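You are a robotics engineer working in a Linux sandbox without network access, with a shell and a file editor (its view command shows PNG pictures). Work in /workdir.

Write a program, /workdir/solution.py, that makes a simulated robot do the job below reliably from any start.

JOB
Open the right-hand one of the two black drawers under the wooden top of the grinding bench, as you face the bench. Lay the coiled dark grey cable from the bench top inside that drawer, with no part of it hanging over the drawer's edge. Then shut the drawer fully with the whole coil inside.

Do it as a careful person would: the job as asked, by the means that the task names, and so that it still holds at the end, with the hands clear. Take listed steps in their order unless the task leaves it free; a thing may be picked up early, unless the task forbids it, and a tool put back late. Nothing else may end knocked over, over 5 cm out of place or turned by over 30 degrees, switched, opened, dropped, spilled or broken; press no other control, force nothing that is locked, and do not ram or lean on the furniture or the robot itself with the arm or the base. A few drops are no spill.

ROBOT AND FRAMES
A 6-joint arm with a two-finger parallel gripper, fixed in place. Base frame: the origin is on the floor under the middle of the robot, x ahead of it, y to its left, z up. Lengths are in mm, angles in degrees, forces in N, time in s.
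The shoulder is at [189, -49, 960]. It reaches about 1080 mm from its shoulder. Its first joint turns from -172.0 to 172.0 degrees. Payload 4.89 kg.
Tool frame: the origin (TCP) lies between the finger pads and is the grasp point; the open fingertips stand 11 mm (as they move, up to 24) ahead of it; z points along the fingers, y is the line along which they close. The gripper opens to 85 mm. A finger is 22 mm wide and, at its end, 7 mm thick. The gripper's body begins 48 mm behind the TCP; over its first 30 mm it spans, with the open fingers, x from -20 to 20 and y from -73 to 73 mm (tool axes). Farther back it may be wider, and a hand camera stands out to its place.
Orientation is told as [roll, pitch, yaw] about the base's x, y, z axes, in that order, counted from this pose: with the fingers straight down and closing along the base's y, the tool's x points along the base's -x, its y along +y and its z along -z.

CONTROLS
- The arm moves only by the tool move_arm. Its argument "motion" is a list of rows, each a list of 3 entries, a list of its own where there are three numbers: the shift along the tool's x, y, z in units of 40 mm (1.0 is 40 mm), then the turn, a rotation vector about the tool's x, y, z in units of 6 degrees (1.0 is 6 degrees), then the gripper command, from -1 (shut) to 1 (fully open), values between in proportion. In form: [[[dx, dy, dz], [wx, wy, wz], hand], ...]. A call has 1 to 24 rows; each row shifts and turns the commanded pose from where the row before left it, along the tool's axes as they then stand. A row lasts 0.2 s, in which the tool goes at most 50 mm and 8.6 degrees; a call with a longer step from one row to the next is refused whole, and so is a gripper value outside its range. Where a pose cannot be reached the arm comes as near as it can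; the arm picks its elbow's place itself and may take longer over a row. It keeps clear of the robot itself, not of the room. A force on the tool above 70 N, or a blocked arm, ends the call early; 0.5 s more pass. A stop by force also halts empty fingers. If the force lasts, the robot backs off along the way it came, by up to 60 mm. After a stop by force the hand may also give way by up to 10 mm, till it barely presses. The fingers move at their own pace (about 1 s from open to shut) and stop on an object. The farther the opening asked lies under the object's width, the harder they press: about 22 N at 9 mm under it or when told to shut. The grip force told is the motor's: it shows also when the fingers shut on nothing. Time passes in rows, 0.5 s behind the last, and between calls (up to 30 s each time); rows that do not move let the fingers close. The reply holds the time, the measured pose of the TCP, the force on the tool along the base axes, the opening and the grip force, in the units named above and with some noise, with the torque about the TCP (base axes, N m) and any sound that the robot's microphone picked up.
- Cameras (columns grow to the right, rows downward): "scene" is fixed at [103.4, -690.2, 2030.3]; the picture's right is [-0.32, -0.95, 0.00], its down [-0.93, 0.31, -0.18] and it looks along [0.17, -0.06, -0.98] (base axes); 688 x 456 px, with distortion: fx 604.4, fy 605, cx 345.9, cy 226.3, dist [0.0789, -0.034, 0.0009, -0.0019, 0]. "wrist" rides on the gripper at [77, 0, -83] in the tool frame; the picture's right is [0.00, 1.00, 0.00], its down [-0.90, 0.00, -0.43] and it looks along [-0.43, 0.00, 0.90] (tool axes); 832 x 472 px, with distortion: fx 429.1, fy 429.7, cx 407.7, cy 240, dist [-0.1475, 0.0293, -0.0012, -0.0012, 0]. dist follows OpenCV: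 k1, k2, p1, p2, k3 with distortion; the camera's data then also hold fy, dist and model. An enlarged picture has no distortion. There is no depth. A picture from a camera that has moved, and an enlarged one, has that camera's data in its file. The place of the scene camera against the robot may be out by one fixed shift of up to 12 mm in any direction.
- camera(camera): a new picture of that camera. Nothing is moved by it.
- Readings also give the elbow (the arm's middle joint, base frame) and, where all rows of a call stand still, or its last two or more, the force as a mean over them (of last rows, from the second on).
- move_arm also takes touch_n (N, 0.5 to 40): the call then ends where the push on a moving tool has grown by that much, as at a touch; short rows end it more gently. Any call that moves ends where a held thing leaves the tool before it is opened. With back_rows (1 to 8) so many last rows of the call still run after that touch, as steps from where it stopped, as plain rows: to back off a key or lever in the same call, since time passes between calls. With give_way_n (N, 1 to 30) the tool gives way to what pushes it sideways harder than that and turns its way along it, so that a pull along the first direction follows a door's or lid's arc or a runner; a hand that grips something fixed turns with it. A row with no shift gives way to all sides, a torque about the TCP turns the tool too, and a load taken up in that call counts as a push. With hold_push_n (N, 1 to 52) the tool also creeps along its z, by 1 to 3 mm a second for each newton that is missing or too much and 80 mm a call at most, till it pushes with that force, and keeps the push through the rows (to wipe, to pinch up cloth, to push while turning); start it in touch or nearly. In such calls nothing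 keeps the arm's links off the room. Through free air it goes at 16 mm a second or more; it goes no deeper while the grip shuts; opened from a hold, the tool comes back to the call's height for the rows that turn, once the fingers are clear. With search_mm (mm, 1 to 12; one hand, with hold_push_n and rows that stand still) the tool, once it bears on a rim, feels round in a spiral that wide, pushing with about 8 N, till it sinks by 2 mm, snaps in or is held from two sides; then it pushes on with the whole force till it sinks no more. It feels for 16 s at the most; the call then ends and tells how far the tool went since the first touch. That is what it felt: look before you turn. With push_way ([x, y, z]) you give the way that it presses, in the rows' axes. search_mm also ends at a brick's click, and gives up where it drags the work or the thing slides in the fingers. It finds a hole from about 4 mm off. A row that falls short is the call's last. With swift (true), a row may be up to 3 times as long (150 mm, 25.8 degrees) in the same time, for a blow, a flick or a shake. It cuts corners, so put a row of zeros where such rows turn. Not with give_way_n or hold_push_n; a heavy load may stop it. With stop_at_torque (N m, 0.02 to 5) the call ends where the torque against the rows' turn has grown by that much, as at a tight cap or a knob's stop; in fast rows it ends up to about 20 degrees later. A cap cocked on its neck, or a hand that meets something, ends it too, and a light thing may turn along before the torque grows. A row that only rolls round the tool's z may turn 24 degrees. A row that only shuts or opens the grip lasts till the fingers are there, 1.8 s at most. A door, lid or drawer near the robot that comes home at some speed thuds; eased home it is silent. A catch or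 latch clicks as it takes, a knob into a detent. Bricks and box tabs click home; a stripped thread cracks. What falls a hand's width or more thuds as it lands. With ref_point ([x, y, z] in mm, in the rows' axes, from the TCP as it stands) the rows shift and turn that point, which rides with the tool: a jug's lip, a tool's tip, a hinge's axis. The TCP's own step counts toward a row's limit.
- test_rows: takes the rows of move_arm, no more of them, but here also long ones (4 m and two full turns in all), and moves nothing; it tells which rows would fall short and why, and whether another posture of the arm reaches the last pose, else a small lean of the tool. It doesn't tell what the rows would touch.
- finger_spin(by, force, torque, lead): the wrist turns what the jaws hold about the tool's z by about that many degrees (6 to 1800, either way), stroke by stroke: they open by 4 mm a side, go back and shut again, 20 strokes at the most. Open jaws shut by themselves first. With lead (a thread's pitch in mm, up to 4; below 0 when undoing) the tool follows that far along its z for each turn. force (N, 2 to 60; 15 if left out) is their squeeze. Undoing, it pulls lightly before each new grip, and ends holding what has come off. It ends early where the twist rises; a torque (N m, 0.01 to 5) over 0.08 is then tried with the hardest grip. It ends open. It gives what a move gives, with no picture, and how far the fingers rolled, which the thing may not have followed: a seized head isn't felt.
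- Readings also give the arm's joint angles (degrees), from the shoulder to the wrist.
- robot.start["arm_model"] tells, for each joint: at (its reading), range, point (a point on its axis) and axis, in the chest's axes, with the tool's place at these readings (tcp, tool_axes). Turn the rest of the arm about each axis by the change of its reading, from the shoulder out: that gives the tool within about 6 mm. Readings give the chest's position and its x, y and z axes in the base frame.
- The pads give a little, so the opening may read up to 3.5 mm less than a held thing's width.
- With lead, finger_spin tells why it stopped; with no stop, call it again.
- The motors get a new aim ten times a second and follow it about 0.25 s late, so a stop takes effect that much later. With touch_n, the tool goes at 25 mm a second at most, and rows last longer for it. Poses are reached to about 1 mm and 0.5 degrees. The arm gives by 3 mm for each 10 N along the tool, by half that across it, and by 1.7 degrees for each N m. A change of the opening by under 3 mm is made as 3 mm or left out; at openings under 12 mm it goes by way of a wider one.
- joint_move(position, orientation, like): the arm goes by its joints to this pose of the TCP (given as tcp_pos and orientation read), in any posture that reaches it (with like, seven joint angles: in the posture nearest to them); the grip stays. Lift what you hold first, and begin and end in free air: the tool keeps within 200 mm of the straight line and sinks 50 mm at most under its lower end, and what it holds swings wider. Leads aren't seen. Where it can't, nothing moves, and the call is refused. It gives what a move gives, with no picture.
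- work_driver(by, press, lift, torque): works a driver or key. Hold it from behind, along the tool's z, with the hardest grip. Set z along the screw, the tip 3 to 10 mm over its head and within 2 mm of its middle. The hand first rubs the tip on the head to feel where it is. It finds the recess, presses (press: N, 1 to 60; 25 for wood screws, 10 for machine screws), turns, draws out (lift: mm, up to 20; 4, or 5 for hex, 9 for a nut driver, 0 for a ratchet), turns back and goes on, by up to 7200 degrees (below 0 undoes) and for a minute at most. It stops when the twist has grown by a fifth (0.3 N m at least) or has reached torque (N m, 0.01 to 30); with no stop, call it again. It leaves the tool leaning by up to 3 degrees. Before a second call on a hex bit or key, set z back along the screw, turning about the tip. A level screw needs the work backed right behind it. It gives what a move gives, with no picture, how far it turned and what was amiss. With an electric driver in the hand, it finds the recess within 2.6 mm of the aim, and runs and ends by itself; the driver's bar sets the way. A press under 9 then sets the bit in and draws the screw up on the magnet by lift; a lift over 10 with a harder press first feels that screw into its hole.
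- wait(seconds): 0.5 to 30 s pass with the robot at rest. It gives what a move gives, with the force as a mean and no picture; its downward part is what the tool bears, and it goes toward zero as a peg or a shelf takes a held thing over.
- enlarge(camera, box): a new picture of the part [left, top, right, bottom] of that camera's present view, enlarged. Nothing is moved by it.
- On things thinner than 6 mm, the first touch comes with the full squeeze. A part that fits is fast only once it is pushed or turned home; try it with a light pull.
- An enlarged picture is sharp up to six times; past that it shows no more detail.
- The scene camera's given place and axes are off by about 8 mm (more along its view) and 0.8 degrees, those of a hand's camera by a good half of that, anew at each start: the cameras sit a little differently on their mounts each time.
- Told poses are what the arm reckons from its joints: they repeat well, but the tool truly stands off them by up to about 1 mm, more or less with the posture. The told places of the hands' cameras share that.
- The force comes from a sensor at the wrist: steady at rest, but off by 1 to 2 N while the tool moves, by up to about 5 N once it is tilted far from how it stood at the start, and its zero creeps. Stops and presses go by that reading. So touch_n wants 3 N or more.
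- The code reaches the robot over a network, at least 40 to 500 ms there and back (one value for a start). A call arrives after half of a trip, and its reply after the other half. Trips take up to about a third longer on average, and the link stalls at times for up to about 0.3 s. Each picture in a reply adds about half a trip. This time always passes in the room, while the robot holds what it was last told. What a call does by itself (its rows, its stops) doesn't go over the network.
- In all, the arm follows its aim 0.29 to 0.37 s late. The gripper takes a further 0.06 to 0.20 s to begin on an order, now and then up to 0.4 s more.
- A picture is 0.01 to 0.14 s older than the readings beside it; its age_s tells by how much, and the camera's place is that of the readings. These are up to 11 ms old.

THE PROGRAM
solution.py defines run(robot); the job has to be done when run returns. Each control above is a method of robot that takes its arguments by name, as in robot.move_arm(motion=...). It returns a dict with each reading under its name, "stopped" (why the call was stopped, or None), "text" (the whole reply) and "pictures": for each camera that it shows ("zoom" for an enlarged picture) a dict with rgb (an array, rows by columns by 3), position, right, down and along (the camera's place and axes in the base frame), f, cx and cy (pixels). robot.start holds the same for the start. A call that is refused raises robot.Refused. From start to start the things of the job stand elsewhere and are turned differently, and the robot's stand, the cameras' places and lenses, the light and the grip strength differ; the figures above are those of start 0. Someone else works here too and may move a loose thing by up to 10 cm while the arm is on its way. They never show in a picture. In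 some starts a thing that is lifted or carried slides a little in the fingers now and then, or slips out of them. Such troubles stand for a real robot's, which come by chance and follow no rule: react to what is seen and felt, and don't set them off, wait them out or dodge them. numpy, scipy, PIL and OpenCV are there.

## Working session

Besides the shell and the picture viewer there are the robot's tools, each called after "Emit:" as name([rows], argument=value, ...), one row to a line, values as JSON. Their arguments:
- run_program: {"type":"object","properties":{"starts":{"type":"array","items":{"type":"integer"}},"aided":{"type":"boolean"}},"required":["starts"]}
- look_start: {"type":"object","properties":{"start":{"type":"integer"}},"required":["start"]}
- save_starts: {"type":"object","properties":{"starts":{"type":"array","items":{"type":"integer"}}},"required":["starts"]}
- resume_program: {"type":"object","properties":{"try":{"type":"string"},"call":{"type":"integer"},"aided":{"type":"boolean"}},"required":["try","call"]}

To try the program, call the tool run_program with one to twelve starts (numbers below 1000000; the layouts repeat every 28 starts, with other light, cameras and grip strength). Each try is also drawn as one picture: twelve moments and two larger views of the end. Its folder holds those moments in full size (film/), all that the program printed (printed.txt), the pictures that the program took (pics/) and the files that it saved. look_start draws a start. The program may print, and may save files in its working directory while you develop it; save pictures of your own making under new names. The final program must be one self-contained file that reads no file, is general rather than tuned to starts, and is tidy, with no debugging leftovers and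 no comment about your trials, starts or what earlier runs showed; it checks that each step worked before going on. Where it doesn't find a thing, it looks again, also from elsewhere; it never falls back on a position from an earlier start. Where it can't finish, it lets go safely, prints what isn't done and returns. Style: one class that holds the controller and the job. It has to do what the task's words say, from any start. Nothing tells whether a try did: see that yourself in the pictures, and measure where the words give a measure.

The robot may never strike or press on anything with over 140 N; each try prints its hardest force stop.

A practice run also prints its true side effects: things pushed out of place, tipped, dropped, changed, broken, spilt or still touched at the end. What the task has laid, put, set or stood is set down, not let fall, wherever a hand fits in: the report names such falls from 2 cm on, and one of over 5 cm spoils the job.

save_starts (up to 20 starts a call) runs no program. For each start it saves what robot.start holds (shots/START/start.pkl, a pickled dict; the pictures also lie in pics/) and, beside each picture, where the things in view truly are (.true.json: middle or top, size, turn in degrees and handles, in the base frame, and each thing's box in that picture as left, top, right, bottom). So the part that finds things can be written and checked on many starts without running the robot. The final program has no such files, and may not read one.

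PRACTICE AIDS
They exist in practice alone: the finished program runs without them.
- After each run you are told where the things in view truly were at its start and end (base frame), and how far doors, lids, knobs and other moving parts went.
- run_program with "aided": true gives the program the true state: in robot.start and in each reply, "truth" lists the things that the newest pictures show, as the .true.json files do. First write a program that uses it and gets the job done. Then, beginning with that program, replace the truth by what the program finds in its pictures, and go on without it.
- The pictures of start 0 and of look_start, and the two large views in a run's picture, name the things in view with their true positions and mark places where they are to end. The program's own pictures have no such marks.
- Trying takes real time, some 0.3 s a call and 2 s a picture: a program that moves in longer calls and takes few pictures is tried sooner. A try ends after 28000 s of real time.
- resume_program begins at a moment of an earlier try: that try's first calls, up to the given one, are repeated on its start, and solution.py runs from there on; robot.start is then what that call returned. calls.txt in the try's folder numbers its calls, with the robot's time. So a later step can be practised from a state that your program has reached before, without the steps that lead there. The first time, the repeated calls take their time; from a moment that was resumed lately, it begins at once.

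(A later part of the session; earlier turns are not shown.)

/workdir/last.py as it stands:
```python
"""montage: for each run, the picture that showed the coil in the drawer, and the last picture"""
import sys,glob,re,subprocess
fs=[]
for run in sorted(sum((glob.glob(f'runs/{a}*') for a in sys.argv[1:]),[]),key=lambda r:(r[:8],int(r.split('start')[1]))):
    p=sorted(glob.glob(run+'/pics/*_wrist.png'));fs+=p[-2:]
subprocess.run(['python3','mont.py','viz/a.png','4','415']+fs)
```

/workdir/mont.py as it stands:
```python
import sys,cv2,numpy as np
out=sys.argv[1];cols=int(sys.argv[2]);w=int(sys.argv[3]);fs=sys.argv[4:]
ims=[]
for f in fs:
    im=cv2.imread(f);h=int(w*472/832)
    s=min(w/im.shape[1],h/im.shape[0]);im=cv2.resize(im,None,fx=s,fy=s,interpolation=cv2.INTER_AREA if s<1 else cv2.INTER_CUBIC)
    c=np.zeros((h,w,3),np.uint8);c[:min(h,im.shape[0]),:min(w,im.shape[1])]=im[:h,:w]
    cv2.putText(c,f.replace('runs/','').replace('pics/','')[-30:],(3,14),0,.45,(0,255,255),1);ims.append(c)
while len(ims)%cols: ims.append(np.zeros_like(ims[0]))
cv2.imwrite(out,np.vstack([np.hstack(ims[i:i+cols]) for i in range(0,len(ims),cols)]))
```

```bash
cd /workdir; sed -n 420,820p solution.py
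```

```text
            if np.abs(self.joints() - joints).max() < 5:
                return
        raise RuntimeError("the arm found no way into its working posture")

    # ------------------------------------------------------------------ pictures

    def camera_pose(self, picture):
        left, _, right = np.linalg.svd(
            np.column_stack([picture["right"], picture["down"], picture["along"]]))
        pose = self.shift(*picture["position"])
        pose[:3, :3] = left @ right
        return pose

    def project(self, view, points):
        """Pixel places of base frame points; far outside the picture for those not in view."""
        local = ((points - view.pose[:3, 3]) @ view.pose[:3, :3]).astype(np.float32)
        depth = np.maximum(local[..., Z], 1e-3)
        x, y = (np.clip(local[..., axis] / depth, -2, 2) for axis in (X, Y))
        r2 = x * x + y * y
        k1, k2, p1, p2, k3 = view.dist
        gain = 1 + r2 * (k1 + r2 * (k2 + r2 * k3))
        u = view.cx + view.f * (x * gain + 2 * p1 * x * y + p2 * (r2 + 2 * x * x))
        v = view.cy + view.fy * (y * gain + 2 * p2 * x * y + p1 * (r2 + 2 * y * y))
        return np.where((depth > 20) & (r2 < 2.2), u, np.float32(-9999)), v

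    def sample(self, view, image, points, frame=None):
        """A view's image at points (..., n, 3) of the bench frame; NaN where not seen."""
        points = self.place(self.bench if frame is None else frame, points)
        u, v = (a.reshape(-1, points.shape[-2]) for a in self.project(view, points))
        return cv2.remap(image, u, v, cv2.INTER_LINEAR,
                         borderValue=np.nan).reshape(points.shape[:-1])

    def behind_top(self, eye, points, margin):
        """Which points the bench top hides from the eye; both are given in the bench frame."""
        slope = (eye[..., Y] - points[..., Y]) / (eye[..., Z] - points[..., Z])
        rise = np.where(slope > 0, self.TOP, self.TOP_UNDERSIDE) - points[..., Z]
        return (points[..., Z] < self.TOP_UNDERSIDE) & (points[..., Y] + slope * rise > -margin)

    def develop(self, picture, on_hand=True):
        """Work a picture up into a view, with the robot itself blanked out to NaN."""
        error, margin = (self.camera_error, 4) if on_hand else (np.eye(4), 35)
        view = SimpleNamespace(
            pose=self.camera_pose(picture) @ error, tool=self.aim,
            f=float(picture["f"]), fy=float(picture.get("fy", picture["f"])),
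            cx=float(picture["cx"]), cy=float(picture["cy"]),
            dist=[float(k) for k in picture.get("dist", [0] * 5)])
        rgb = cv2.GaussianBlur(np.asarray(picture["rgb"], np.float32), (0, 0), 1.0)
        robot = np.zeros(rgb.shape[:2], np.uint8)
        for centres, radii in self.body(self.joints(), self.reading["opening"]).values():
            depths = (centres - view.pose[:3, 3]) @ view.pose[:3, 2]
            for u, v, depth, radius in zip(*self.project(view, centres), depths, radii):
                if u > -9000 and depth > 2 * radius + 20:
                    cv2.circle(robot, (int(u), int(v)), int(view.f * (radius + margin) / depth),
                               1, -1)
        blank = np.where(robot, np.nan, 0).astype(np.float32)

        red, green, blue = np.moveaxis(np.log(rgb + 6), -1, 0)
        warmth = red - blue
        hue = red - green - 0.42 * warmth
        brown = (np.abs(hue) < 0.16) & (warmth > 0.15) & (warmth < 1.1) & (robot == 0)
        glow = np.where(brown, rgb @ [1, 0.3, -1], 0)
        wood = glow >= np.percentile(glow, 90)
        warmth_off, hue_off, light_off = (a - np.median(a[wood]) for a in (warmth, hue, green))
        foreign = ((np.where(warmth_off < 0, warmth_off / 0.2, warmth_off / 0.45) ** 2
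                    + (hue_off / 0.09) ** 2 + (np.minimum(light_off, 0) / 1.3) ** 2 > 1)
                   & (rgb[..., 0] < 240))
        view.whole = np.log(rgb.max(-1) + 6)
        view.light = view.whole + blank
        view.tone = green + 1.5 * np.clip(warmth, 0, 0.7) + blank
        view.foreign = cv2.medianBlur(foreign.astype(np.uint8), 5) + blank
        view.green = green - (red + blue) / 2 + blank
        return view

    def look(self):
        return self.develop(self.robot.camera(camera="wrist")["pictures"]["wrist"])

    @staticmethod
    def edge(start, end, count, bright):
        """Points along an edge, each followed by the way to the edge's brighter side."""
        return np.hstack([np.linspace(start, end, count), np.tile(bright, (count, 1))])

    def sight_camera(self, views):
        """Correct the hand camera's place by the open fingertips, which are dark in all views."""
        half, tip = self.WIDE_OPEN / 2 + 0.5, self.finger_reach(self.WIDE_OPEN)
        finger = np.vstack([
            self.edge((10, half + 1.5, tip - 1), (10, half + 6, tip - 1), 6, (0.5, 0, 1)),
            self.edge((7, half, tip), (-7, half, tip), 8, (0, -1, 0)),
            self.edge((-10, half, tip - 5), (-10, half, tip - 28), 8, (0, -1, 0)),
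            self.edge((10, half + 7, tip - 2), (10, half + 7, tip - 6), 3, (0, 1, 0))])
        points, bright = np.hsplit(np.vstack([finger, finger * [1, -1, 1, 1, -1, 1]]), 2)
        image = np.max([view.whole for view in views], 0)
        tool, error = views[0].pose @ np.linalg.inv(self.camera_mount), np.zeros(3)
        for width, count in ((2.5, 9), (1.2, 3), (0.5, 3)):
            errors = error + width * self.combinations(*[range(-count, count + 1)] * 3).T
            outer, inner = (self.sample(views[0], image, points + off - errors[:, None], tool)
                            for off in (width * bright, -width * bright))
            match = np.nansum(np.tanh((outer - inner) / 0.7), -1) / len(points)
            error = errors[match.argmax()]
        if match.max() > 0.4:
            correction = self.shift(*(error @ self.camera_mount[:3, :3]))
            self.camera_mount = self.camera_mount @ correction
            self.camera_error = self.camera_error @ correction
            for view in views:
                view.pose = view.pose @ correction

    def look_at(self, target, distance, tilt, lean=0.0, slack=24.0):
        """The hand camera's view of a target: tilted from straight down, leaning sideways."""
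        nearer, tilts, leans, roll = self.combinations(
            (0, 0.15, 0.3, -0.2), np.linspace(-slack, slack, 7), np.arange(-40, 41, 10),
            (0, -25, 25, -55, 55))
        poses = (self.shift(*target) @ self.turn(X, tilt + tilts) @ self.turn(Y, lean + leans)
                 @ self.FINGERS_DOWN @ self.turn(Z, roll) @ self.shift(z=distance * (nearer - 1))
                 @ np.linalg.inv(self.camera_mount))
        room = self.clearance(self.solve(poses), self.WIDE_OPEN)
        off = np.linalg.norm([nearer / 0.15, 2 * tilts / slack, leans / 10, roll / 20], axis=0)
        return self.look_from(poses[self.cheapest(off - np.minimum(room, 40) / 15, room > 22, 5)])

    def look_from(self, poses):
        """The hand camera's view from the first of these tool poses that can be got to."""
        if self.gap < self.WIDE_OPEN and self.clearance(self.joints()[None], self.WIDE_OPEN) > 10:
            self.set_gap(self.WIDE_OPEN)
        for pose in poses:
            if self.go_to(pose):
                if self.gap < self.WIDE_OPEN:
                    self.set_gap(self.WIDE_OPEN)
                return self.look()
        raise RuntimeError("the hand camera cannot be brought to a place to look from")

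    # ------------------------------------------------------------------ finding the bench

    def outline(self):
        """Points on the bench's edges, each with the way to its brighter side; top first."""
        edge = self.edge
        edges = [edge((-740, 0, 860), (740, 0, 860), 50, (0, 0.8, 0.6))]
        edges += [edge((750 * s, 20, 900), (750 * s, 380, 900), 12, (-s, 0, 0)) for s in (-1, 1)]
        edges += [edge((-630, 55, 235), (630, 55, 235), 30, (0, 1.5, 0)),
                  edge((-630, 45, 730), (630, 45, 730), 16, (0, -0.8, -0.6))]
        edges += [edge((670 * leg + 20 * s, 65, 300), (670 * leg + 20 * s, 65, 700), 4, (s, 0, 0))
                  for leg in (-1, 1) for s in (-1, 1)]
        return np.hsplit(np.vstack(edges), 2)

    def bench_frames(self, guesses):
        """Bench frames for rows of (heading, offset along the edge, distance of the edge)."""
        return self.turn(Z, guesses[..., 0]) @ self.shift(guesses[..., 1], guesses[..., 2])

    def bench_match(self, views, guesses, width):
        """How well each guess lays the bench's outline on the edges that the views show."""
        frames, (points, bright) = self.bench_frames(guesses), self.outline()
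        if width < 6:
            points, bright = points[points[:, Z] > 850], bright[points[:, Z] > 850]
        surface = self.combinations(np.linspace(-680, 680, 9), (50, 200, 500), (self.TOP,)).T
        match = 0
        for view in views:
            contrast = (self.sample(view, view.tone, points + width * bright, frames)
                        - self.sample(view, view.tone, points - width * bright, frames))
            eye = (np.linalg.inv(frames) @ view.pose)[:, None, :3, 3]
            hidden = self.behind_top(eye, points, width)
            soft = 0.5 if width > 6 else 2.5
            match = match + np.nansum(np.tanh(contrast / soft) * ~hidden, -1)
            if width > 6:
                match -= np.nansum(self.sample(view, view.foreign, surface, frames), -1)
        return match

    def refine_bench(self, views, guesses, widths):
        """Climb from each guess to a better one, take the best for the bench and give it."""
        moves = self.combinations((-0.06, -0.03, 0, 0.03, 0.06), (-3, -1, 0, 1, 3),
                                  (-0.8, -0.4, 0, 0.4, 0.8)).T
        for width in widths:
            near = guesses[:, None] + moves * width
            match = self.bench_match(views, near.reshape(-1, 3), width).reshape(len(near), -1)
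            guesses = near[np.arange(len(near)), match.argmax(1)]
        best = guesses[match.max(1).argmax()]
        self.bench = self.bench_frames(best)
        return best

    def search_bench(self, views):
        """Find the bench anywhere round the robot; gives the best guess."""
        spots = self.combinations(np.arange(-900, 901, 90), np.arange(200, 1050, 35)).T
        starts = []
        for heading in np.arange(0, 360, 4):
            guesses = np.column_stack([np.full(len(spots), heading), spots])
            match = self.bench_match(views, guesses, 32)
            starts += [(match[best], *guesses[best]) for best in np.argsort(-match)[:5]]
        guesses = np.array(sorted(starts, reverse=True))[:30, 1:]
        return self.refine_bench(views, guesses, (30, 20, 14, 10))

    def find_handle(self, view):
        """The middle of the right-hand handle's bright bar on its black drawer, or None."""
        xs = self.handle[X] + np.arange(-220, 221, 2.0)
        ys = self.handle[Y] + np.arange(-70, 40, 0.5)
        places = np.stack(np.broadcast_arrays(xs, ys[:, None], self.handle[Z]), -1)
        across = np.cross(places - self.on_bench(view.pose)[:3, 3], [1, 0, 0])
        across /= np.linalg.norm(across, axis=-1, keepdims=True)
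        *bar, over, under = (self.sample(view, view.light, places + across * off)
                             for off in (-4, -2, 0, 2, 4, 12, -12))
        match = np.nan_to_num(np.clip(np.mean(bar, 0) - np.maximum(over, under), 0, 1))
        off = np.abs(np.arange(-130, 131, 2))
        bars = ndimage.correlate1d(match, (off < 45) / 45 - (off > 90) / 40, mode="constant")
        y, x = np.unravel_index(bars.argmax(), bars.shape)
        if bars[y, x] < 0.15 or abs(xs[x] - self.handle[X]) > 90:
            return None
        shows = np.minimum(match[y], 0.3) ** 2 * (np.abs(xs - xs[x]) < 85)
        return np.array([np.average(xs, weights=shows), ys[y], self.handle[Z]])

    def drawer_travel(self, view):
        """How far a view from above shows the drawer drawn out, or None.

        The rim of its front is darker than the floor before it and lighter than its inside."""
        travels = np.arange(60, 420, 2.0)
        xs = self.handle[X] + np.r_[-300:-90:12, 100:310:12]
        eye, (low, high) = self.on_bench(view.pose)[:3, 3], self.DRAWER[0]
        match = 0
        for face in (low[Y], high[Y]):
            ys = self.handle[Y] + face - travels
            zs = self.handle[Z] + np.where((eye[Y] < ys) & (face == low[Y]), low[Z], high[Z])
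            edge = np.stack(np.broadcast_arrays(xs, ys[:, None], zs[:, None]), -1)
            contrast = (self.sample(view, view.light, edge - [0, 6, 0])
                        - self.sample(view, view.light, edge + [0, 6, 0]))
            match = match + np.nansum(np.tanh(2 * contrast), 1)
        return travels[match.argmax()] if match.max() > 20 else None

    # ------------------------------------------------------------------ finding the coil

    def ring_search(self, view, image, low, high, height, contrast):
        """The best ring centre in a level rectangle, and how much of a ring shows there."""
        step, rim = 3.0, 30
        xs, ys = (np.arange(a - rim * step, b + rim * step, step) for a, b in zip(low, high))
        places = np.stack(np.broadcast_arrays(xs, ys[:, None], height), -1)
        plan = self.sample(view, image, places)
        plan[self.behind_top(self.on_bench(view.pose)[:3, 3], places, 6)] = np.nan
        plan = cv2.GaussianBlur(plan, (3, 3), 1.0)

        def moved(offset):
            x, y = np.rint(offset[:2] / step).astype(int) + rim
            return plan[y:y + len(ys) - 2 * rim, x:x + len(xs) - 2 * rim]

        match = np.mean([np.nan_to_num(contrast(*(moved(way * r) for r in (28, self.RING, 84))))
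                         for way in self.ring(1.0, 32)], 0)
        match = cv2.blur(match, (3, 3))
        y, x = np.unravel_index(match.argmax(), match.shape)
        return np.array([xs[x + rim], ys[y + rim], height]), match[y, x]

    def coil_on_top(self, view, least=0.58):
        """The centre of the dark ring on the wood; None if less than the least of it shows."""
        centre, match = self.ring_search(
            view, view.light, (-self.HALF_WIDTH, -20), (self.HALF_WIDTH, self.DEPTH),
            self.TOP + self.WALL,
            lambda inner, wall, outer: np.clip((np.fmin(inner, outer) - wall) / 0.6, -1, 1))
        if match < least:
            return None
        ways, radii = self.ring(1.0, 72), np.arange(25.0, 90.0)
        for _ in range(3):
            light = self.sample(view, view.light, centre + ways[:, None] * radii[:, None])
            rise = np.nan_to_num(light[:, 4:] - light[:, :-4])
            inner, outer = rise[:, :30].argmin(1), 30 + rise[:, 30:].argmax(1)
            sharp = (rise[:, :30].min(1) < -0.2) & (rise[:, 30:].max(1) > 0.2)
            middle = (radii[inner + 2] + radii[outer + 2]) / 2 - self.RING
            weight = sharp / (1 + (middle / 6) ** 2)
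            if sharp.sum() > 20:
                centre[:2] += np.linalg.lstsq(ways[:, :2] * weight[:, None], middle * weight,
                                              rcond=None)[0]
        return centre

    def coil_in_drawer(self, view, least=0.46):
        """The centre of the grey ring on the black floor; None if less than the least shows."""
        inside = self.handle[:2] - [0, self.travel]
        low = inside + [self.DRAWER[1, 1, X] + 60, self.DRAWER[0, 1, Y] + 55]
        high = np.array([inside[X] + self.DRAWER[2, 0, X] - 60, 130])
        centre, match = self.ring_search(
            view, view.light + 4 * view.green, low, high, self.drawer_floor() + self.WALL,
            lambda inner, wall, outer: np.clip((wall - np.fmax(inner, outer)) / 0.2, -0.5, 1))
        return centre if match > least else None

    def drawer_floor(self):
        return self.handle[Z] + self.DRAWER[3, 1, Z]

    def map_things(self, coil):
        """Carve the space over the top: what any view shows in front of bare wood is free."""
        xs, ys, zs = (np.arange(low, high, self.VOXEL) + self.VOXEL / 2 for low, high in (
            (-self.HALF_WIDTH, self.HALF_WIDTH), (0, self.DEPTH), (self.TOP, self.TOP + 300)))
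        cells = np.stack(np.meshgrid(xs, ys, zs, indexing="ij"), -1)
        seen = np.array([self.sample(view, view.foreign, cells) for view in self.top_views])
        taken = (seen > 0.1).any(0) & ~(seen < 0.1).any(0)
        taken[..., 0] |= seen[-1, ..., 0] > 0.9
        taken[np.linalg.norm(cells - coil, axis=-1) < self.RING + 36] = False
        footing = ndimage.binary_opening(taken[..., 0], np.ones((2, 2)))
        footing[0, -1] = True
        overhang = ndimage.distance_transform_edt(~footing)[..., None] * self.VOXEL
        taken &= overhang < np.minimum(10 + 0.6 * (zs - self.TOP), 110)
        parts, _ = ndimage.label(ndimage.binary_dilation(taken), np.ones((3, 3, 3)))
        taken &= np.isin(parts, parts[..., 0][footing])
        taken[..., 0] = footing
        self.room_on_top = (ndimage.distance_transform_edt(~taken) - 0.7) * self.VOXEL

    # ------------------------------------------------------------------ step 1: the survey

    def survey(self):
        """Find the bench and the handle of its right-hand drawer."""
        views = list(self.first_views)
        self.search_bench(views)
        if not np.abs(self.solve(self.on_bench(self.aim)) - self.joints()).max() < 5:
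            self.stand_up(self.place(self.bench, self.HANDLE[None])[0])
        for lean in (0, -15, 15, 0):
            wide = self.look_at([250, 90, 880], 600, 30, lean - 5)
            guess = self.search_bench([*views, wide])
            level = self.look_at([230, 250, 1170], 560, 84, slack=12)
            close = self.look_at(self.HANDLE + [0, 0, 30], 300, 58, lean, slack=7)
            self.sight_camera([wide, level, close])
            self.refine_bench([wide, close], guess[None], (20, 12, 8, 4, 3, 2))
            handle = self.find_handle(close)
            if handle is not None:
                self.bench = self.bench @ self.shift(*(handle - self.handle))
                self.top_views, self.shut_view = [wide, level], close
                self.feel_front()
                return
            views += [wide, close]
        raise RuntimeError("the right-hand drawer's handle was not found")

    def feel_front(self):
        """Reach past the bar till the fingertips touch the drawer's front, for its true depth."""
        grip = self.drawer_legs(self.stages(self.OPEN_TRAVELS))[0][0]
        self.face_drawer(grip)
        missed = self.move(self.drawer_pose(grip, 0, -40 / np.cos(np.radians(grip[1]))),
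                           step=4, touch_n=5)
        pads, radii = self.body(self.joints(), self.reading["opening"])["pads"]
        tips = (self.place(np.linalg.inv(self.bench), pads)[:, Y] + radii).max()
        error = tips - self.handle[Y] - self.DRAWER[0, 0, Y]
        if missed or error < -25:
            raise RuntimeError("the drawer's front is not where it was seen")
        self.bench = self.bench @ self.shift(y=error)
        self.move(self.drawer_pose(grip, 0, self.DRAWER_HOVER), step=15)
        self.holding = None

    # ------------------------------------------------------------------ steps 2 and 4: the drawer

    def drawer_pose(self, grip, travel, back=0.0):
        """The tool's pose for a grip on the drawer, drawn back along itself.

        A grip is (tilt, lean, side, x): on the handle if x is 0, else there on the front's rim."""
        tilt, lean, side, x = grip
        y, z = np.multiply.outer(self.RIM, x != 0)
        return (self.shift(*self.handle) @ self.shift(x, y - travel, z)
                @ self.turn(X, tilt) @ self.turn(Y, lean) @ self.turn(Z, 90 - 90 * side)
                @ self.FINGERS_DOWN @ self.shift(z=-self.DRAWER_BITE - back))

    def drawer_room(self, grips, travels):
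        """For each grip, the clearances on coming to the first travel, on each stretch to the
        next and on leaving the last."""
        gap = self.RIM_GAP if grips[3].any() else self.BAR_GAP
        stretches = np.stack([travels[:-1], travels[1:]], 1)
        sliding = self.path_clearance(self.drawer_pose(grips[..., None, None], stretches),
                                      gap - 14, stretches, touching=True)
        coming, leaving = (self.path_clearance(
            self.drawer_pose(grips[..., None], travel, np.linspace(0, self.DRAWER_HOVER, 4)),
            gap, travel, touching=True) for travel in travels[[0, -1]])
        return np.column_stack([coming, sliding, leaving])

    def plan_by_handle(self, goal):
        """Two legs (grip, travel) that between them move the drawer to the goal, or None.

        Under the top only a nearly level hand fits; near the robot only a steep one does."""
        grips = self.combinations((78, 70, 62, 52, 44, 37, 31), range(-30, 31, 10), (-1, 1), [0])
        travels = np.linspace(self.travel, goal, 15)
        room = self.drawer_room(grips, travels)
        before = np.minimum.accumulate(room, 1)[:, 1:-2]
        after = np.minimum.accumulate(room[:, ::-1], 1)[:, -3:0:-1]
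        before, after = (np.where(part > 3, np.abs(grips[1, :, None]) / 10 - np.minimum(part, 11),
                                  np.inf) for part in (before, after))
        rolls = self.solve(self.drawer_pose(grips, self.travel))[:, 5:]
        change = np.linalg.norm(grips[:2, :, None] - grips[:2, None], axis=0)
        change = np.where(np.equal.outer(grips[2], grips[2]), change / 25 + (change > 0), np.inf)
        cost = ((before + np.nan_to_num(np.abs(rolls)) / 200)[:, None] + after + change[..., None]
                + np.abs(travels[1:-1] - 110) / 100 + 5 * (travels[1:-1] < self.CATCH))
        first, second, step = np.unravel_index(np.argsort(cost, axis=None)[:300], cost.shape)
        swings = np.linspace(grips[:, first], grips[:, second], 8, axis=-1)
        middle = travels[step + 1, None]
        room = self.path_clearance(self.drawer_pose(swings, middle), self.LOOSE_GAP, middle, True)
        cost = np.where(room > 3, cost[first, second, step] - np.minimum(room, 8), np.inf)
        best = cost.argmin()
        if np.isinf(cost[best]):
            return None
        return [(grips[:, first[best]], middle[best, 0]), (grips[:, second[best]], goal)]

    def plan_by_rim(self, goal):
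        """One leg that moves the drawer to the goal by the rim of its front, or None."""
        grips = self.combinations([0], (0, -15, 15), (-1, 1), (-250, -180, -110, 110, 180, 250))
        room = self.drawer_room(grips, np.linspace(self.travel, goal, 8)).min(1)
        best = (np.minimum(room, 6) - np.abs(grips[1]) / 30 - np.abs(grips[3]) / 500).argmax()
        return [(grips[:, best], goal)] if room[best] > 3 else None

    def drawer_legs(self, goals):
        """The plan for the first of these travels that the arm can manage."""
        for goal in goals:
            legs = self.plan_by_handle(goal) or self.plan_by_rim(goal)
            if legs:
                return legs
        raise RuntimeError("the arm cannot move the drawer from where it stands")

    def holds(self, widths):
        return widths[0] < self.reading["opening"] < widths[1]
```

```bash
cd /workdir; sed -n 820,1200p solution.py
```

```text
    def yield_to_drawer(self):
        """Take the drawer's place from where it has pulled the hand, so that nothing strains."""
        pulled = (self.on_bench(self.measured_pose()) - self.on_bench(self.aim))[:3, 3]
        self.handle += pulled * [1, 0, 1]

    def grip_drawer(self):
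        self.set_gap(0)
        if not self.holds(self.DRAWER_GRIP):
            raise RuntimeError("the fingers shut without a hold on the drawer")
        self.yield_to_drawer()

    def face_drawer(self, grip):
        self.gap = self.release_gap = self.RIM_GAP if grip[3] else self.BAR_GAP
        if not self.go_to(self.drawer_pose(grip, self.travel, self.DRAWER_HOVER)):
            raise RuntimeError("no clear way leads to the drawer")
        self.holding = "drawer"

    def take_drawer(self, grip):
        self.face_drawer(grip)
        if not self.move(self.drawer_pose(grip, self.travel), step=5, touch_n=8):
            raise RuntimeError("the hand met something on its way to the drawer")
        self.grip_drawer()

    def change_grip(self, old, new):
        """Swing the loosened hand round the bar and grip it anew."""
        self.set_gap(self.LOOSE_GAP)
        swing = self.drawer_pose(np.linspace(old, new, 15)[1:].T, self.travel)
        if not self.follow(self.bench @ swing, touch_n=12):
            raise RuntimeError("the hand was held up at the handle")
        self.grip_drawer()

    def slide_to(self, grip, travel, **options):
        """Move the held drawer to this travel; False if it stopped before."""
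        free = self.move(self.drawer_pose(grip, travel), **options)
        self.travel = max(self.drawer_pose(grip, 0)[Y, 3] - self.on_bench(self.aim)[Y, 3], 0.0)
        if not self.holds(self.DRAWER_GRIP):
            raise RuntimeError("the drawer slipped out of the fingers")
        return free

    def slide_drawer(self, grip, goal):
        """Move the held drawer along its runners, gently where its catch acts."""
        start = self.travel
        stops = np.linspace(start, goal, int(abs(goal - start) / 90) + 2)[1:]
        if (start < self.CATCH) != (goal < self.CATCH):
            stops = sorted([*stops, self.CATCH], reverse=bool(goal < start))
        for stop in stops:
            if stop <= 0:
                self.slide_to(grip, -18, step=2, touch_n=22)
                return
            step, push = (2, 40) if min(self.travel, stop) < self.CATCH - 1 else (10, 25)
            if not self.slide_to(grip, stop, step=step, touch_n=push):
                back = np.clip(start, self.travel - 70, self.travel + 70)
                self.slide_to(grip, back, step=5, touch_n=25)
                raise RuntimeError("the drawer could not be moved all the way")
            self.yield_to_drawer()

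    def leave_drawer(self):
        self.set_gap(self.release_gap)
        self.move(self.on_bench(self.aim) @ self.shift(z=-self.DRAWER_HOVER), step=15)
        self.holding = None

    def stages(self, ends):
        """The first end, the travels on the way at which the hand can change, the other ends."""
        left = abs(self.travel - ends[0])
        between = [travel for travel in self.STAGES if abs(travel - ends[0]) < left - 20]
        return [ends[0], *sorted(between, reverse=ends[0] > 0), *ends[1:]]

    def work_drawer(self, ends):
        """Move the drawer to one of these travels, in stages if need be, and let go of it."""
        self.travel_known, goal = False, None
        while goal not in ends:
            legs = self.drawer_legs(self.stages(ends))
            held = legs[0][0]
            self.take_drawer(held)
            for grip, goal in legs:
                if (grip != held).any():
                    self.change_grip(held, grip)
                self.slide_drawer(grip, goal)
            self.leave_drawer()

    def look_into_drawer(self):
        """Look down on the open drawer, and take its travel from what shows."""
        view = self.look_at([self.handle[X], self.handle[Y] + 15 - self.travel / 2, 800], 440, 13,
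                            slack=9)
        travel = self.drawer_travel(view)
        if travel is None or abs(travel - self.travel) > 10:
            self.travel = self.shut_gap() if travel is None else travel
        self.travel_known = True
        return view

    def shut_gap(self):
        """How far the drawer stands from shut, as seen from where it was first measured."""
        view = self.look_from([self.on_bench(self.shut_view.tool)])
        shut, now = self.find_handle(self.shut_view), self.find_handle(view)
        if shut is None or now is None:
            raise RuntimeError("the handle cannot be seen")
        return max(shut[Y] - now[Y], 0.0)

    def open_drawer(self):
        if not self.travel_known:
            self.look_into_drawer()
        if self.travel < self.LEAST_TRAVEL:
            self.work_drawer(self.OPEN_TRAVELS)
            self.look_into_drawer()
        if self.travel < self.LEAST_TRAVEL:
            raise RuntimeError("the drawer is not open far enough")

    def shut_drawer(self):
        if not self.travel_known:
            self.look_into_drawer()
        self.work_drawer([0.0])
        self.travel, self.travel_known = self.shut_gap(), True
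        if self.travel > 3:
            raise RuntimeError(f"the drawer still stands {self.travel:.0f} mm open")

    # ------------------------------------------------------------------ step 3: the coil

    def wall_pose(self, grip, centre):
        """The tool's pose for a grip (bearing, side, tilt) on the wall of a coil lying flat."""
        bearing, side, tilt = grip
        sin, cos = np.sin(np.radians(np.abs(tilt))), np.cos(np.radians(tilt))
        bite = (self.WALL - 1.0 - 11.0 * sin) / cos
        return (self.shift(*centre) @ self.turn(Z, bearing) @ self.shift(y=self.RING)
                @ self.turn(Z, 90 - 90 * side) @ self.FINGERS_DOWN @ self.turn(Y, tilt)
                @ self.shift(z=bite - self.finger_reach(2 * self.WALL)))

    def raised(self, poses, heights):
        """Poses raised by these heights, and drawn back by half of the tool's tilt."""
        way = UP - poses[..., :3, 2]
        offsets = way[..., None, :] * (np.reshape(heights, (-1, 1)) / way[..., None, Z:])
        return self.shift(*np.moveaxis(offsets, -1, 0)) @ poses[..., None, :, :]

    def coil_clearance(self, poses, grip, touching):
        """The least clearance of the held coil, level or sagging, along paths of poses."""
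        rim = self.ring(self.RING, 20) - [0, self.RING, 0]
        rims = np.vstack([rim, self.place(self.turn(X, 14), rim)]) + [0, self.RING, 0]
        held = np.linalg.inv(self.wall_pose((0, *grip[1:]), (0, 0, 0)))
        points = self.place(poses @ held, rims)
        return (self.room_distance(points, self.travel, touching) - self.WALL - 3).min((-1, -2))

    def drawer_spots(self):
        """Places for the coil's centre, half way between the drawer's front and the top."""
        middle = (self.handle[Y] + self.DRAWER[0, 1, Y] - self.travel) / 2
        return self.combinations(self.handle[X] + np.arange(-180, 181, 90),
                                 middle + np.arange(-10, 11, 10), [self.drawer_floor() + self.WALL])

    def plan_setting_down(self, grip, lifted, spots):
        """The tool's poses over one of the spots and down on it for this grip, or None."""
        downs = self.wall_pose((np.arange(0, 360, 15)[:, None], *grip[1:]), spots).reshape(-1, 4, 4)
        rises = np.linspace(0, self.CARRY_HEIGHT - downs[0, Z, 3], 9)
        shafts = self.shift(z=rises) @ downs[:, None]
        room = np.minimum(self.path_clearance(shafts, self.RELEASE_GAP, touching=True),
                          self.coil_clearance(shafts, grip, True))
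        rolls = self.solve(shafts[:, -1])[:, 5] - self.solve(lifted)[5]
        aside = downs[:, X, 3] - lifted[X, 3]
        cost = np.abs(rolls) / 25 + np.abs(aside) / 80 - np.minimum(room, 32)
        choices = self.cheapest(cost, room > 8, 60)
        if len(choices) == 0:
            return None
        ways = np.array([self.line(lifted, over, 24) for over in shafts[choices, -1]])
        room = np.minimum(self.path_clearance(ways, 2 * self.WALL),
                          self.coil_clearance(ways, grip, False))
        best = np.where(room > 8, cost[choices] - np.minimum(room, 32), np.inf).argmin()
        return (ways[best, -1], downs[choices[best]]) if room[best] > 8 else None

    def plan_pick(self, centre, spots, last=None):
        """A grip on the coil's wall from which it can be laid on one of the spots, or None."""
        grips = self.combinations(np.arange(0, 360, 12), (-1, 1), (0, 8, 16, 24, 32, 40, 48, 56))
        shafts = self.raised(self.wall_pose(grips, centre), np.linspace(0, self.HOVER, 5))
        room = self.path_clearance(shafts, self.WALL_GAP, touching=True)
        joints = self.solve(shafts[:, -1])
        cost = (grips[2] / 2 - np.minimum(room, 25) + np.abs(joints[:, 5]) / 40
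                + np.maximum(25 - joints[:, 2], 0) / 2)
        for bearing in self.tried_bearings:
            cost += 6 * (np.cos(np.radians(grips[0] - bearing)) > 0.9)
        if last is not None:
            cost -= 8 * (grips.T == last).all(1)
        for best in self.cheapest(cost, room > 2, 15):
            grip, shaft = grips[:, best], shafts[best]
            setting = self.plan_setting_down(grip, shaft[-1], spots)
            if setting is not None:
                return SimpleNamespace(grip=grip, centre=centre, low=shaft[0], high=shaft[-1],
                                       over_spot=setting[0], on_spot=setting[1])
        return None

    def find_coil(self):
        """The coil's centre on the bench top, looked for from several places."""
        self.top_views, self.side_views, centre = self.top_views[:2], list(self.SIDE_VIEWS), None
        for x, lean in ((200, 27), (260, -27), (230, 0), (-200, 0), (480, 0)):
            lean += np.degrees(np.arctan2(self.stand()[X] - x, 1600))
            self.top_views.append(self.look_at([x, 340, self.TOP], 580, 32, lean))
            sighting = self.coil_on_top(self.top_views[-1])
            centre = centre if sighting is None else sighting
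            if centre is not None and len(self.top_views) > 3:
                return centre
        raise RuntimeError("the coil was not found")

    def coil_near(self, view, centre):
        """The coil's centre in a close view, on the surface where it was last seen, or None."""
        if centre[Z] > self.TOP:
            return self.coil_on_top(view, 0.4)
        return self.coil_in_drawer(view, 0.35)

    def choose_pick(self, centre, last):
        """A plan that takes the coil to the drawer, or else to the front of the top.

        What seems to stand in the way is first looked at from more sides."""
        self.map_things(centre)
        plan = self.plan_pick(centre, self.drawer_spots(), last)
        if plan is None and self.side_views:
            between = centre + 0.15 * (self.stand() - centre) + 70 * UP
            self.top_views.append(self.look_at(between, 450, *self.side_views.pop()))
            return self.choose_pick(centre, last)
        if plan is None and centre[Y] > 250:
            nearer = self.combinations(centre[X] + np.arange(-150, 151, 50), (100, 160, 220),
                                       [centre[Z]])
            plan = self.plan_pick(centre, nearer, last)
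        if plan is None:
            raise RuntimeError("no grip on the coil is in reach and clear of other things")
        return plan

    def hover_over_coil(self, centre):
        """Bring the open fingers over the coil's wall, following it if it has been moved."""
        plan = None
        for _ in range(5):
            plan = self.choose_pick(centre, plan and plan.grip)
            self.gap = self.WALL_GAP
            if not self.go_to(plan.high):
                self.tried_bearings.append(plan.grip[0])
                raise RuntimeError("no clear way leads to the coil")
            view = self.look()
            centre = self.coil_near(view, centre)
            if centre is None:
                raise RuntimeError("the coil is no longer where it was seen")
            if np.linalg.norm(centre - plan.centre) < 14:
                plan.centre, plan.low = centre, self.wall_pose(plan.grip, centre)
                return plan
            if centre[Z] > self.TOP:
                self.top_views.append(view)
        raise RuntimeError("the coil does not stay in its place")

    def grip_coil(self, plan):
        """Feel for the surface on both sides of the wall, grip the wall and check the hold."""
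        self.tried_bearings.append(plan.grip[0])
        lead = self.finger_reach(2 * self.WALL) - self.finger_reach(self.WALL_GAP)
        near, deep = self.raised(plan.low, [55, -lead - 7])
        self.move(near, step=15)
        self.move(deep, step=3.5, touch_n=5)
        touched = self.on_bench(self.measured_pose())[Z, 3] - plan.low[Z, 3]
        if touched < 3:
            self.move(self.raised(plan.low, [max(touched + lead + 2, -3)])[0])
            self.set_gap(0)
            centre = self.coil_near(self.look(), plan.centre)
            if (self.holds(self.WALL_GRIP) and centre is not None
                    and np.linalg.norm(centre - plan.centre) < 25):
                self.holding, self.coil_state = "coil", "lifted"
                return
            self.set_gap(self.WALL_GAP)
        self.move(plan.high, step=15)
        raise RuntimeError("the fingers did not close round the coil's wall")

    def check_coil(self):
        if not self.holds(self.WALL_GRIP):
            raise RuntimeError("the coil slipped out of the fingers")

    def carry_coil(self, *poses):
        for pose in poses:
            free = self.move(pose, step=25)
            self.check_coil()
            if not free:
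                raise RuntimeError("the arm was held up with the coil")

    def lay_coil(self, grip, pose):
        """Lower the coil by touch till it lies flat, and let go; False if it does not get down.

        A coil that sags in the fingers lands on its far side first and is swung down about it."""
        self.move(self.shift(z=-8) @ pose, step=6, touch_n=8)
        self.check_coil()
        rise = self.on_bench(self.aim)[Z, 3] - pose[Z, 3]
        if rise > 6:
            sags = np.linspace(np.arcsin(min(rise / (2 * self.RING), 1)), -0.06, 16)
            inward = -grip[1] * pose[:3, 1]
            offsets = 2 * self.RING * (np.outer(1 - np.cos(sags), inward)
                                       + np.outer(np.sin(sags), UP))
            arc = self.shift(*offsets.T) @ pose
            self.move_by(3 * UP)
            self.move(self.shift(z=3) @ arc[0], step=5, touch_n=10)
            self.follow(self.bench @ arc, touch_n=28)
            self.check_coil()
        if self.on_bench(self.aim)[Z, 3] > pose[Z, 3] + 18:
            return False
        self.release_coil()
        return True

    def release_coil(self):
        """Open the fingers and rise clear of the drawer and the top."""
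        self.set_gap(self.RELEASE_GAP)
        self.holding = None
        self.move_by(max(self.CARRY_HEIGHT - self.on_bench(self.aim)[Z, 3], 0) * UP, step=25)

    def move_coil(self, centre):
        """Take the coil up and lay it down again. True if that was in the drawer."""
        plan = self.hover_over_coil(centre)
        self.grip_coil(plan)
        in_drawer = plan.on_spot[Z, 3] < self.TOP
        self.carry_coil(plan.high, plan.over_spot)
        if in_drawer:
            self.carry_coil(self.shift(z=125) @ plan.on_spot)
        if not self.lay_coil(plan.grip, plan.on_spot):
            self.carry_coil(plan.over_spot, plan.high)
            self.lay_coil(plan.grip, plan.low)
            raise RuntimeError("the coil does not get down to its place")
        return in_drawer

    def stow_coil(self):
        """Lay the coil in the drawer. One that has fallen in is laid anew if the hand fits."""
        self.open_drawer()
        centre = None
        if self.coil_state != "untouched":
            centre = self.coil_in_drawer(self.look_into_drawer())
        if centre is None:
            centre = self.find_coil()
        elif (self.coil_state == "laid" or len(self.tried_bearings) > 3
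              or self.plan_pick(centre, self.drawer_spots()) is None):
            return
        if not self.move_coil(centre):
            self.move_coil(self.find_coil())
        self.coil_state = "laid"
        if self.coil_in_drawer(self.look_into_drawer()) is None:
            raise RuntimeError("the coil does not show in the drawer")

    # ------------------------------------------------------------------ the job

    def let_go(self):
        """Let go of whatever is held, without letting it fall, and draw the hand back."""
        if self.holding == "drawer":
            self.leave_drawer()
        elif self.holding == "coil":
            if self.holds(self.WALL_GRIP):
                height = self.on_bench(self.aim)[Z, 3] - self.drawer_floor()
                self.move_by(-height * UP, step=5, touch_n=25)
            self.release_coil()

    def attempt(self, step, name, tries):
        """Do a step, starting it afresh when it fails; False once the tries are used up."""
        for _ in range(tries):
            try:
                step()
                return True
            except (RuntimeError, self.robot.Refused) as trouble:
                print(f"Trouble while trying to {name}: {trouble}.")
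                self.let_go()
        return False

    def run(self):
        steps = [(self.survey, "find the drawer", 3), (self.open_drawer, "open the drawer", 5),
                 (self.stow_coil, "lay the coil in it", 7), (self.shut_drawer, "shut it", 5)]
        while steps and self.attempt(*steps[0]):
            steps.pop(0)
        if steps:
            print("Not done: " + ", ".join(name for _, name, _ in steps) + ".")
        else:
            print("The coil lies in the right-hand drawer, and the drawer is shut.")


def run(robot):
    CableJob(robot).run()
```

```bash
cd /workdir; ls runs/030_start300 runs/030_start300/pics | head -80; cat runs/030_start300/calls.txt | cut -c1-260; timeout 60 python3 last.py 030
```

```text
runs/030_start300:
calls.txt
film
film.png
pics
printed.txt
solution.py

runs/030_start300/pics:
000_scene.json
000_scene.png
000_wrist.json
000_wrist.png
002_wrist.json
002_wrist.png
005_wrist.json
005_wrist.png
007_wrist.json
007_wrist.png
035_wrist.json
035_wrist.png
038_wrist.json
038_wrist.png
041_wrist.json
041_wrist.png
043_wrist.json
043_wrist.png
050_wrist.json
050_wrist.png
066_wrist.json
066_wrist.png
069_wrist.json
069_wrist.png
075_wrist.json
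075_wrist.png
087_wrist.json
087_wrist.png
108_wrist.json
108_wrist.png
1 3.3 s move_arm
2 3.5 s camera
3 8.2 s move_arm
4 8.3 s camera
5 10.9 s move_arm
6 11.0 s camera
7 14.8 s move_arm
8 16.7 s move_arm
9 21.0 s move_arm
10 22.7 s move_arm
11 23.7 s move_arm
12 26.4 s move_arm
13 27.9 s move_arm
14 31.2 s move_arm
15 33.5 s move_arm
16 35.2 s move_arm
17 38.7 s move_arm
18 40.2 s move_arm
19 43.9 s move_arm
20 47.7 s move_arm
21 51.4 s move_arm
22 53.1 s move_arm
23 54.6 s move_arm
24 56.3 s move_arm
25 60.0 s move_arm
26 60.1 s camera
27 62.1 s move_arm
28 63.8 s move_arm
29 63.9 s camera
30 66.1 s move_arm
31 66.2 s camera
32 71.0 s move_arm
33 71.1 s camera
34 72.3 s move_arm
35 77.0 s move_arm
36 77.9 s move_arm
37 79.4 s move_arm
38 79.5 s camera
39 81.1 s move_arm
40 86.2 s move_arm
41 87.9 s move_arm
42 91.1 s move_arm
43 92.0 s move_arm
44 93.7 s move_arm
45 97.1 s move_arm
46 98.8 s move_arm
47 101.3 s move_arm
48 102.9 s move_arm
49 105.6 s move_arm
50 105.7 s camera
51 111.4 s move_arm
52 111.5 s camera
53 112.7 s move_arm
54 117.2 s move_arm
55 118.2 s move_arm
56 120.0 s move_arm
57 120.2 s camera
58 121.6 s move_arm
59 123.7 s move_arm
60 125.3 s move_arm
61 131.3 s move_arm
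62 132.6 s move_arm
63 135.3 s move_arm
64 136.9 s move_arm
65 141.8 s move_arm
66 141.9 s camera
67 145.9 s move_arm
68 148.6 s move_arm
69 150.1 s move_arm
70 153.8 s move_arm
71 157.6 s move_arm
72 161.3 s move_arm
73 163.0 s move_arm
74 166.5 s move_arm
75 168.0 s move_arm
76 170.2 s move_arm
77 174.5 s move_arm
78 176.2 s move_arm
79 177.7 s move_arm
80 179.4 s move_arm
81 180.8 s move_arm
82 185.3 s move_arm
83 185.4 s camera
```

View /workdir/runs/030_start300/film.png

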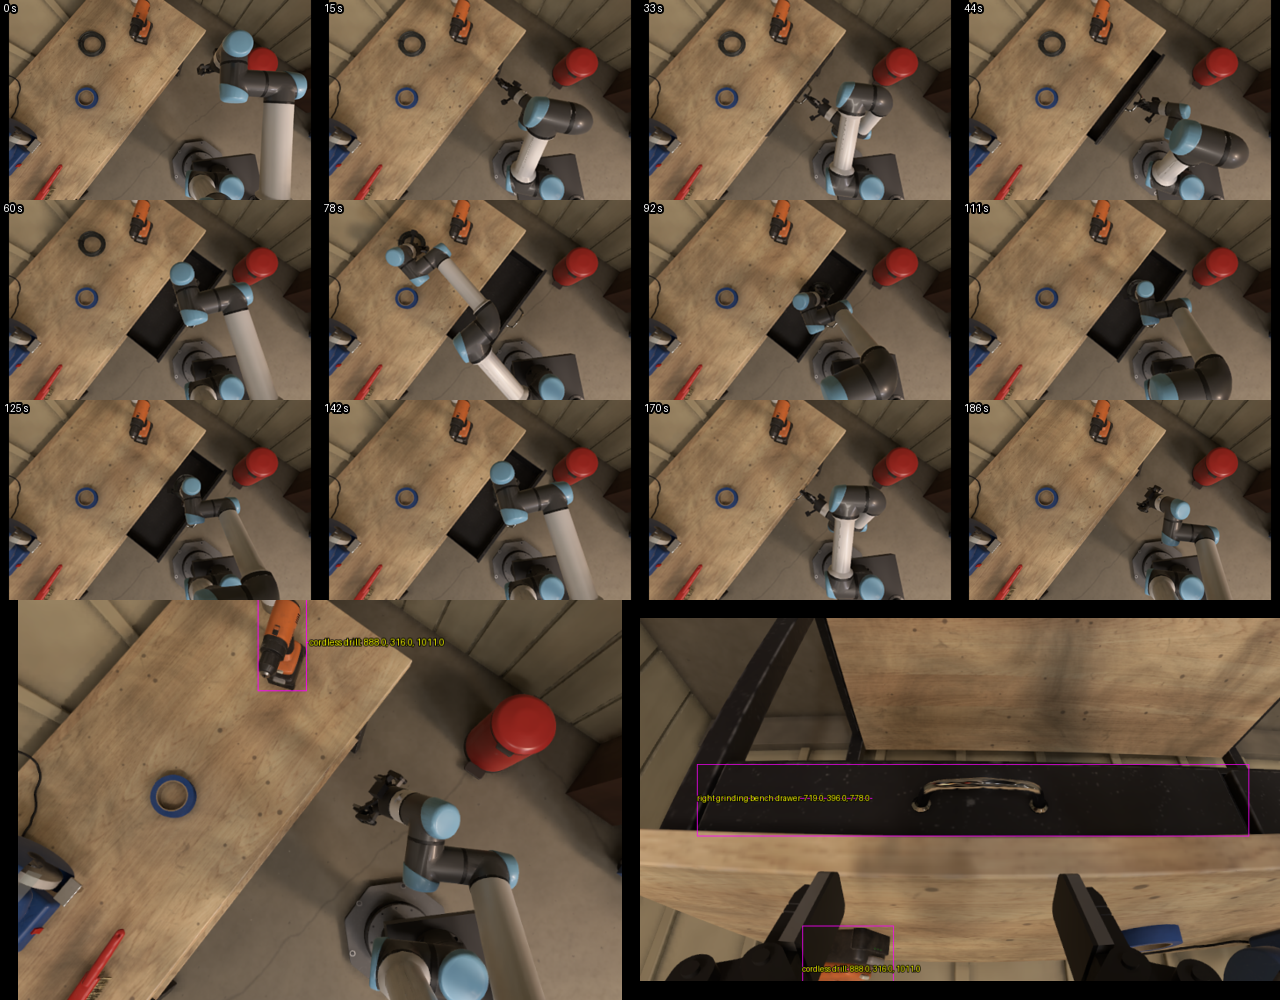

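```bash
cd /workdir; P=runs/030_start300/pics; python3 mont.py viz/b.png 2 820 $P/043_wrist.png $P/050_wrist.png $P/066_wrist.png $P/069_wrist.png $P/075_wrist.png $P/087_wrist.png; ls runs/030_start300/film; cat runs/030_start300/printed.txt; cat devtail.py | head -80; cat build.sh
```

```text
00_0s.png
01_15s.png
02_33s.png
03_44s.png
04_60s.png
05_78s.png
06_92s.png
07_111s.png
08_125s.png
09_142s.png
10_170s.png
11_186s.png
Trouble while trying to lay the coil in it: the coil slipped out of the fingers.
The coil lies in the right-hand drawer, and the drawer is shut.


# ---- development only
import os, threading, time, functools
_t = threading.Timer(900, lambda: os._exit(3)); _t.daemon = True; _t.start()
np.set_printoptions(suppress=True, precision=1, linewidth=170)
_print = print
_logf = open('log.txt', 'w')
def _log(*a, **k): _print(*a, file=_logf, flush=True)
def print(*a, **k): _log('PRINT', *a); _print(*a)
def _fmt(x):
    if isinstance(x, SimpleNamespace): return 'NS' + (f' grip {x.grip} c {x.centre} drop {x.on_spot[:3,3]}' if hasattr(x, 'grip') else '')
    if isinstance(x, np.ndarray) and x.shape == (4, 4): return f'P{x[:3,3]}'
    if isinstance(x, np.ndarray) and x.size > 12: return f'arr{x.shape}'
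    if isinstance(x, (list, tuple)): return '[' + ', '.join(map(_fmt, x)) + ']'
    if isinstance(x, (float, np.floating)): return f'{x:.2f}'
    return 'fn' if callable(x) else str(x)
def _wrap(name):
    f = getattr(CableJob, name)
    @functools.wraps(f)
    def g(self, *a, **k):
        t = time.process_time()
        try: r = f(self, *a, **k)
        except Exception as e:
            _log(f'  ! {name}: {type(e).__name__} {e}'); raise
        _log(f'  = {name}({", ".join(map(_fmt, a))}) -> {_fmt(r)}  [{time.process_time()-t:.1f}s] travel {self.travel:.1f}', flush=True)
        return r
    setattr(CableJob, name, g)
for _n in ('search_bench refine_bench find_handle bar_depth drawer_travel ring_search coil_on_top coil_in_drawer map_things survey drawer_legs '
           'take_drawer change_grip slide_drawer leave_drawer shut_gap open_drawer shut_drawer plan_pick hover_over_coil grip_coil carry_coil stow_coil '
           'look_at choose_pick move_coil feel_front stand_up let_go lay_coil sight_camera').split():
    if hasattr(CableJob, _n): _wrap(_n)
import pickle
_states = []
_dev = CableJob.develop
def _develop(self, picture, on_hand=True):
    _states.append(dict(pos=list(picture['position']), bench=self.bench.copy(), handle=self.handle.copy(), travel=self.travel, aim=self.aim.copy(), err=self.camera_error.copy(),
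                        reading={k: v for k, v in self.reading.items() if k in ('tcp_pos', 'orientation', 'joint angles', 'opening', 'ft_force')}))
    pickle.dump(_states, open('states.pkl', 'wb'))
    return _dev(self, picture, on_hand)
CableJob.develop = _develop
class _Spy:
    def __init__(s, r): s._r = r; s.start = r.start; s.Refused = r.Refused; s.n = 0; s.job = None
    def __getattr__(s, name):
        f = getattr(s._r, name)
        def g(**k):
            r = f(**k); s.n += 1; J = s.job
            if 'tcp_pos' in r and J is not None:
                B = np.linalg.inv(J.bench); p = B[:3, :3] @ r['tcp_pos'] + B[:3, 3]
                o = {a: b for a, b in k.items() if a not in ('motion', 'position', 'orientation', 'like')}
                _log(f"#{s.n} t{r['time_s']:.0f} {name} {len(k.get('motion', []))} {o or ''} p{p} F{B[:3,:3] @ r['ft_force']} op {r['opening']} gf {r['grasp_force']} q{np.delete(np.round(r['joint angles']),2).astype(int)}"
                      + (f" STOP {r['stopped'][:70]}" if r['stopped'] else '') + ''.join(' TXT ' + l for l in r['text'].split('\n') if any(w in l for w in ('sound', 'reach', 'short', 'left the'))), flush=True)
            else: _log(f'#{s.n} {name} {k}')
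            return r
        return g
def run(robot):
    s = _Spy(robot); s.job = CableJob(s)
    try: s.job.run()
    finally:
        J = s.job; _log('BENCH', J.bench[:2, 0].tolist(), J.bench[:2, 3].tolist(), 'handle(base)', J.place(J.bench, J.handle[None])[0])
#!/bin/sh
cd /workdir && cat main.py devtail.py > solution.py && python3 -c "import ast;ast.parse(open('solution.py').read())" && echo built
```

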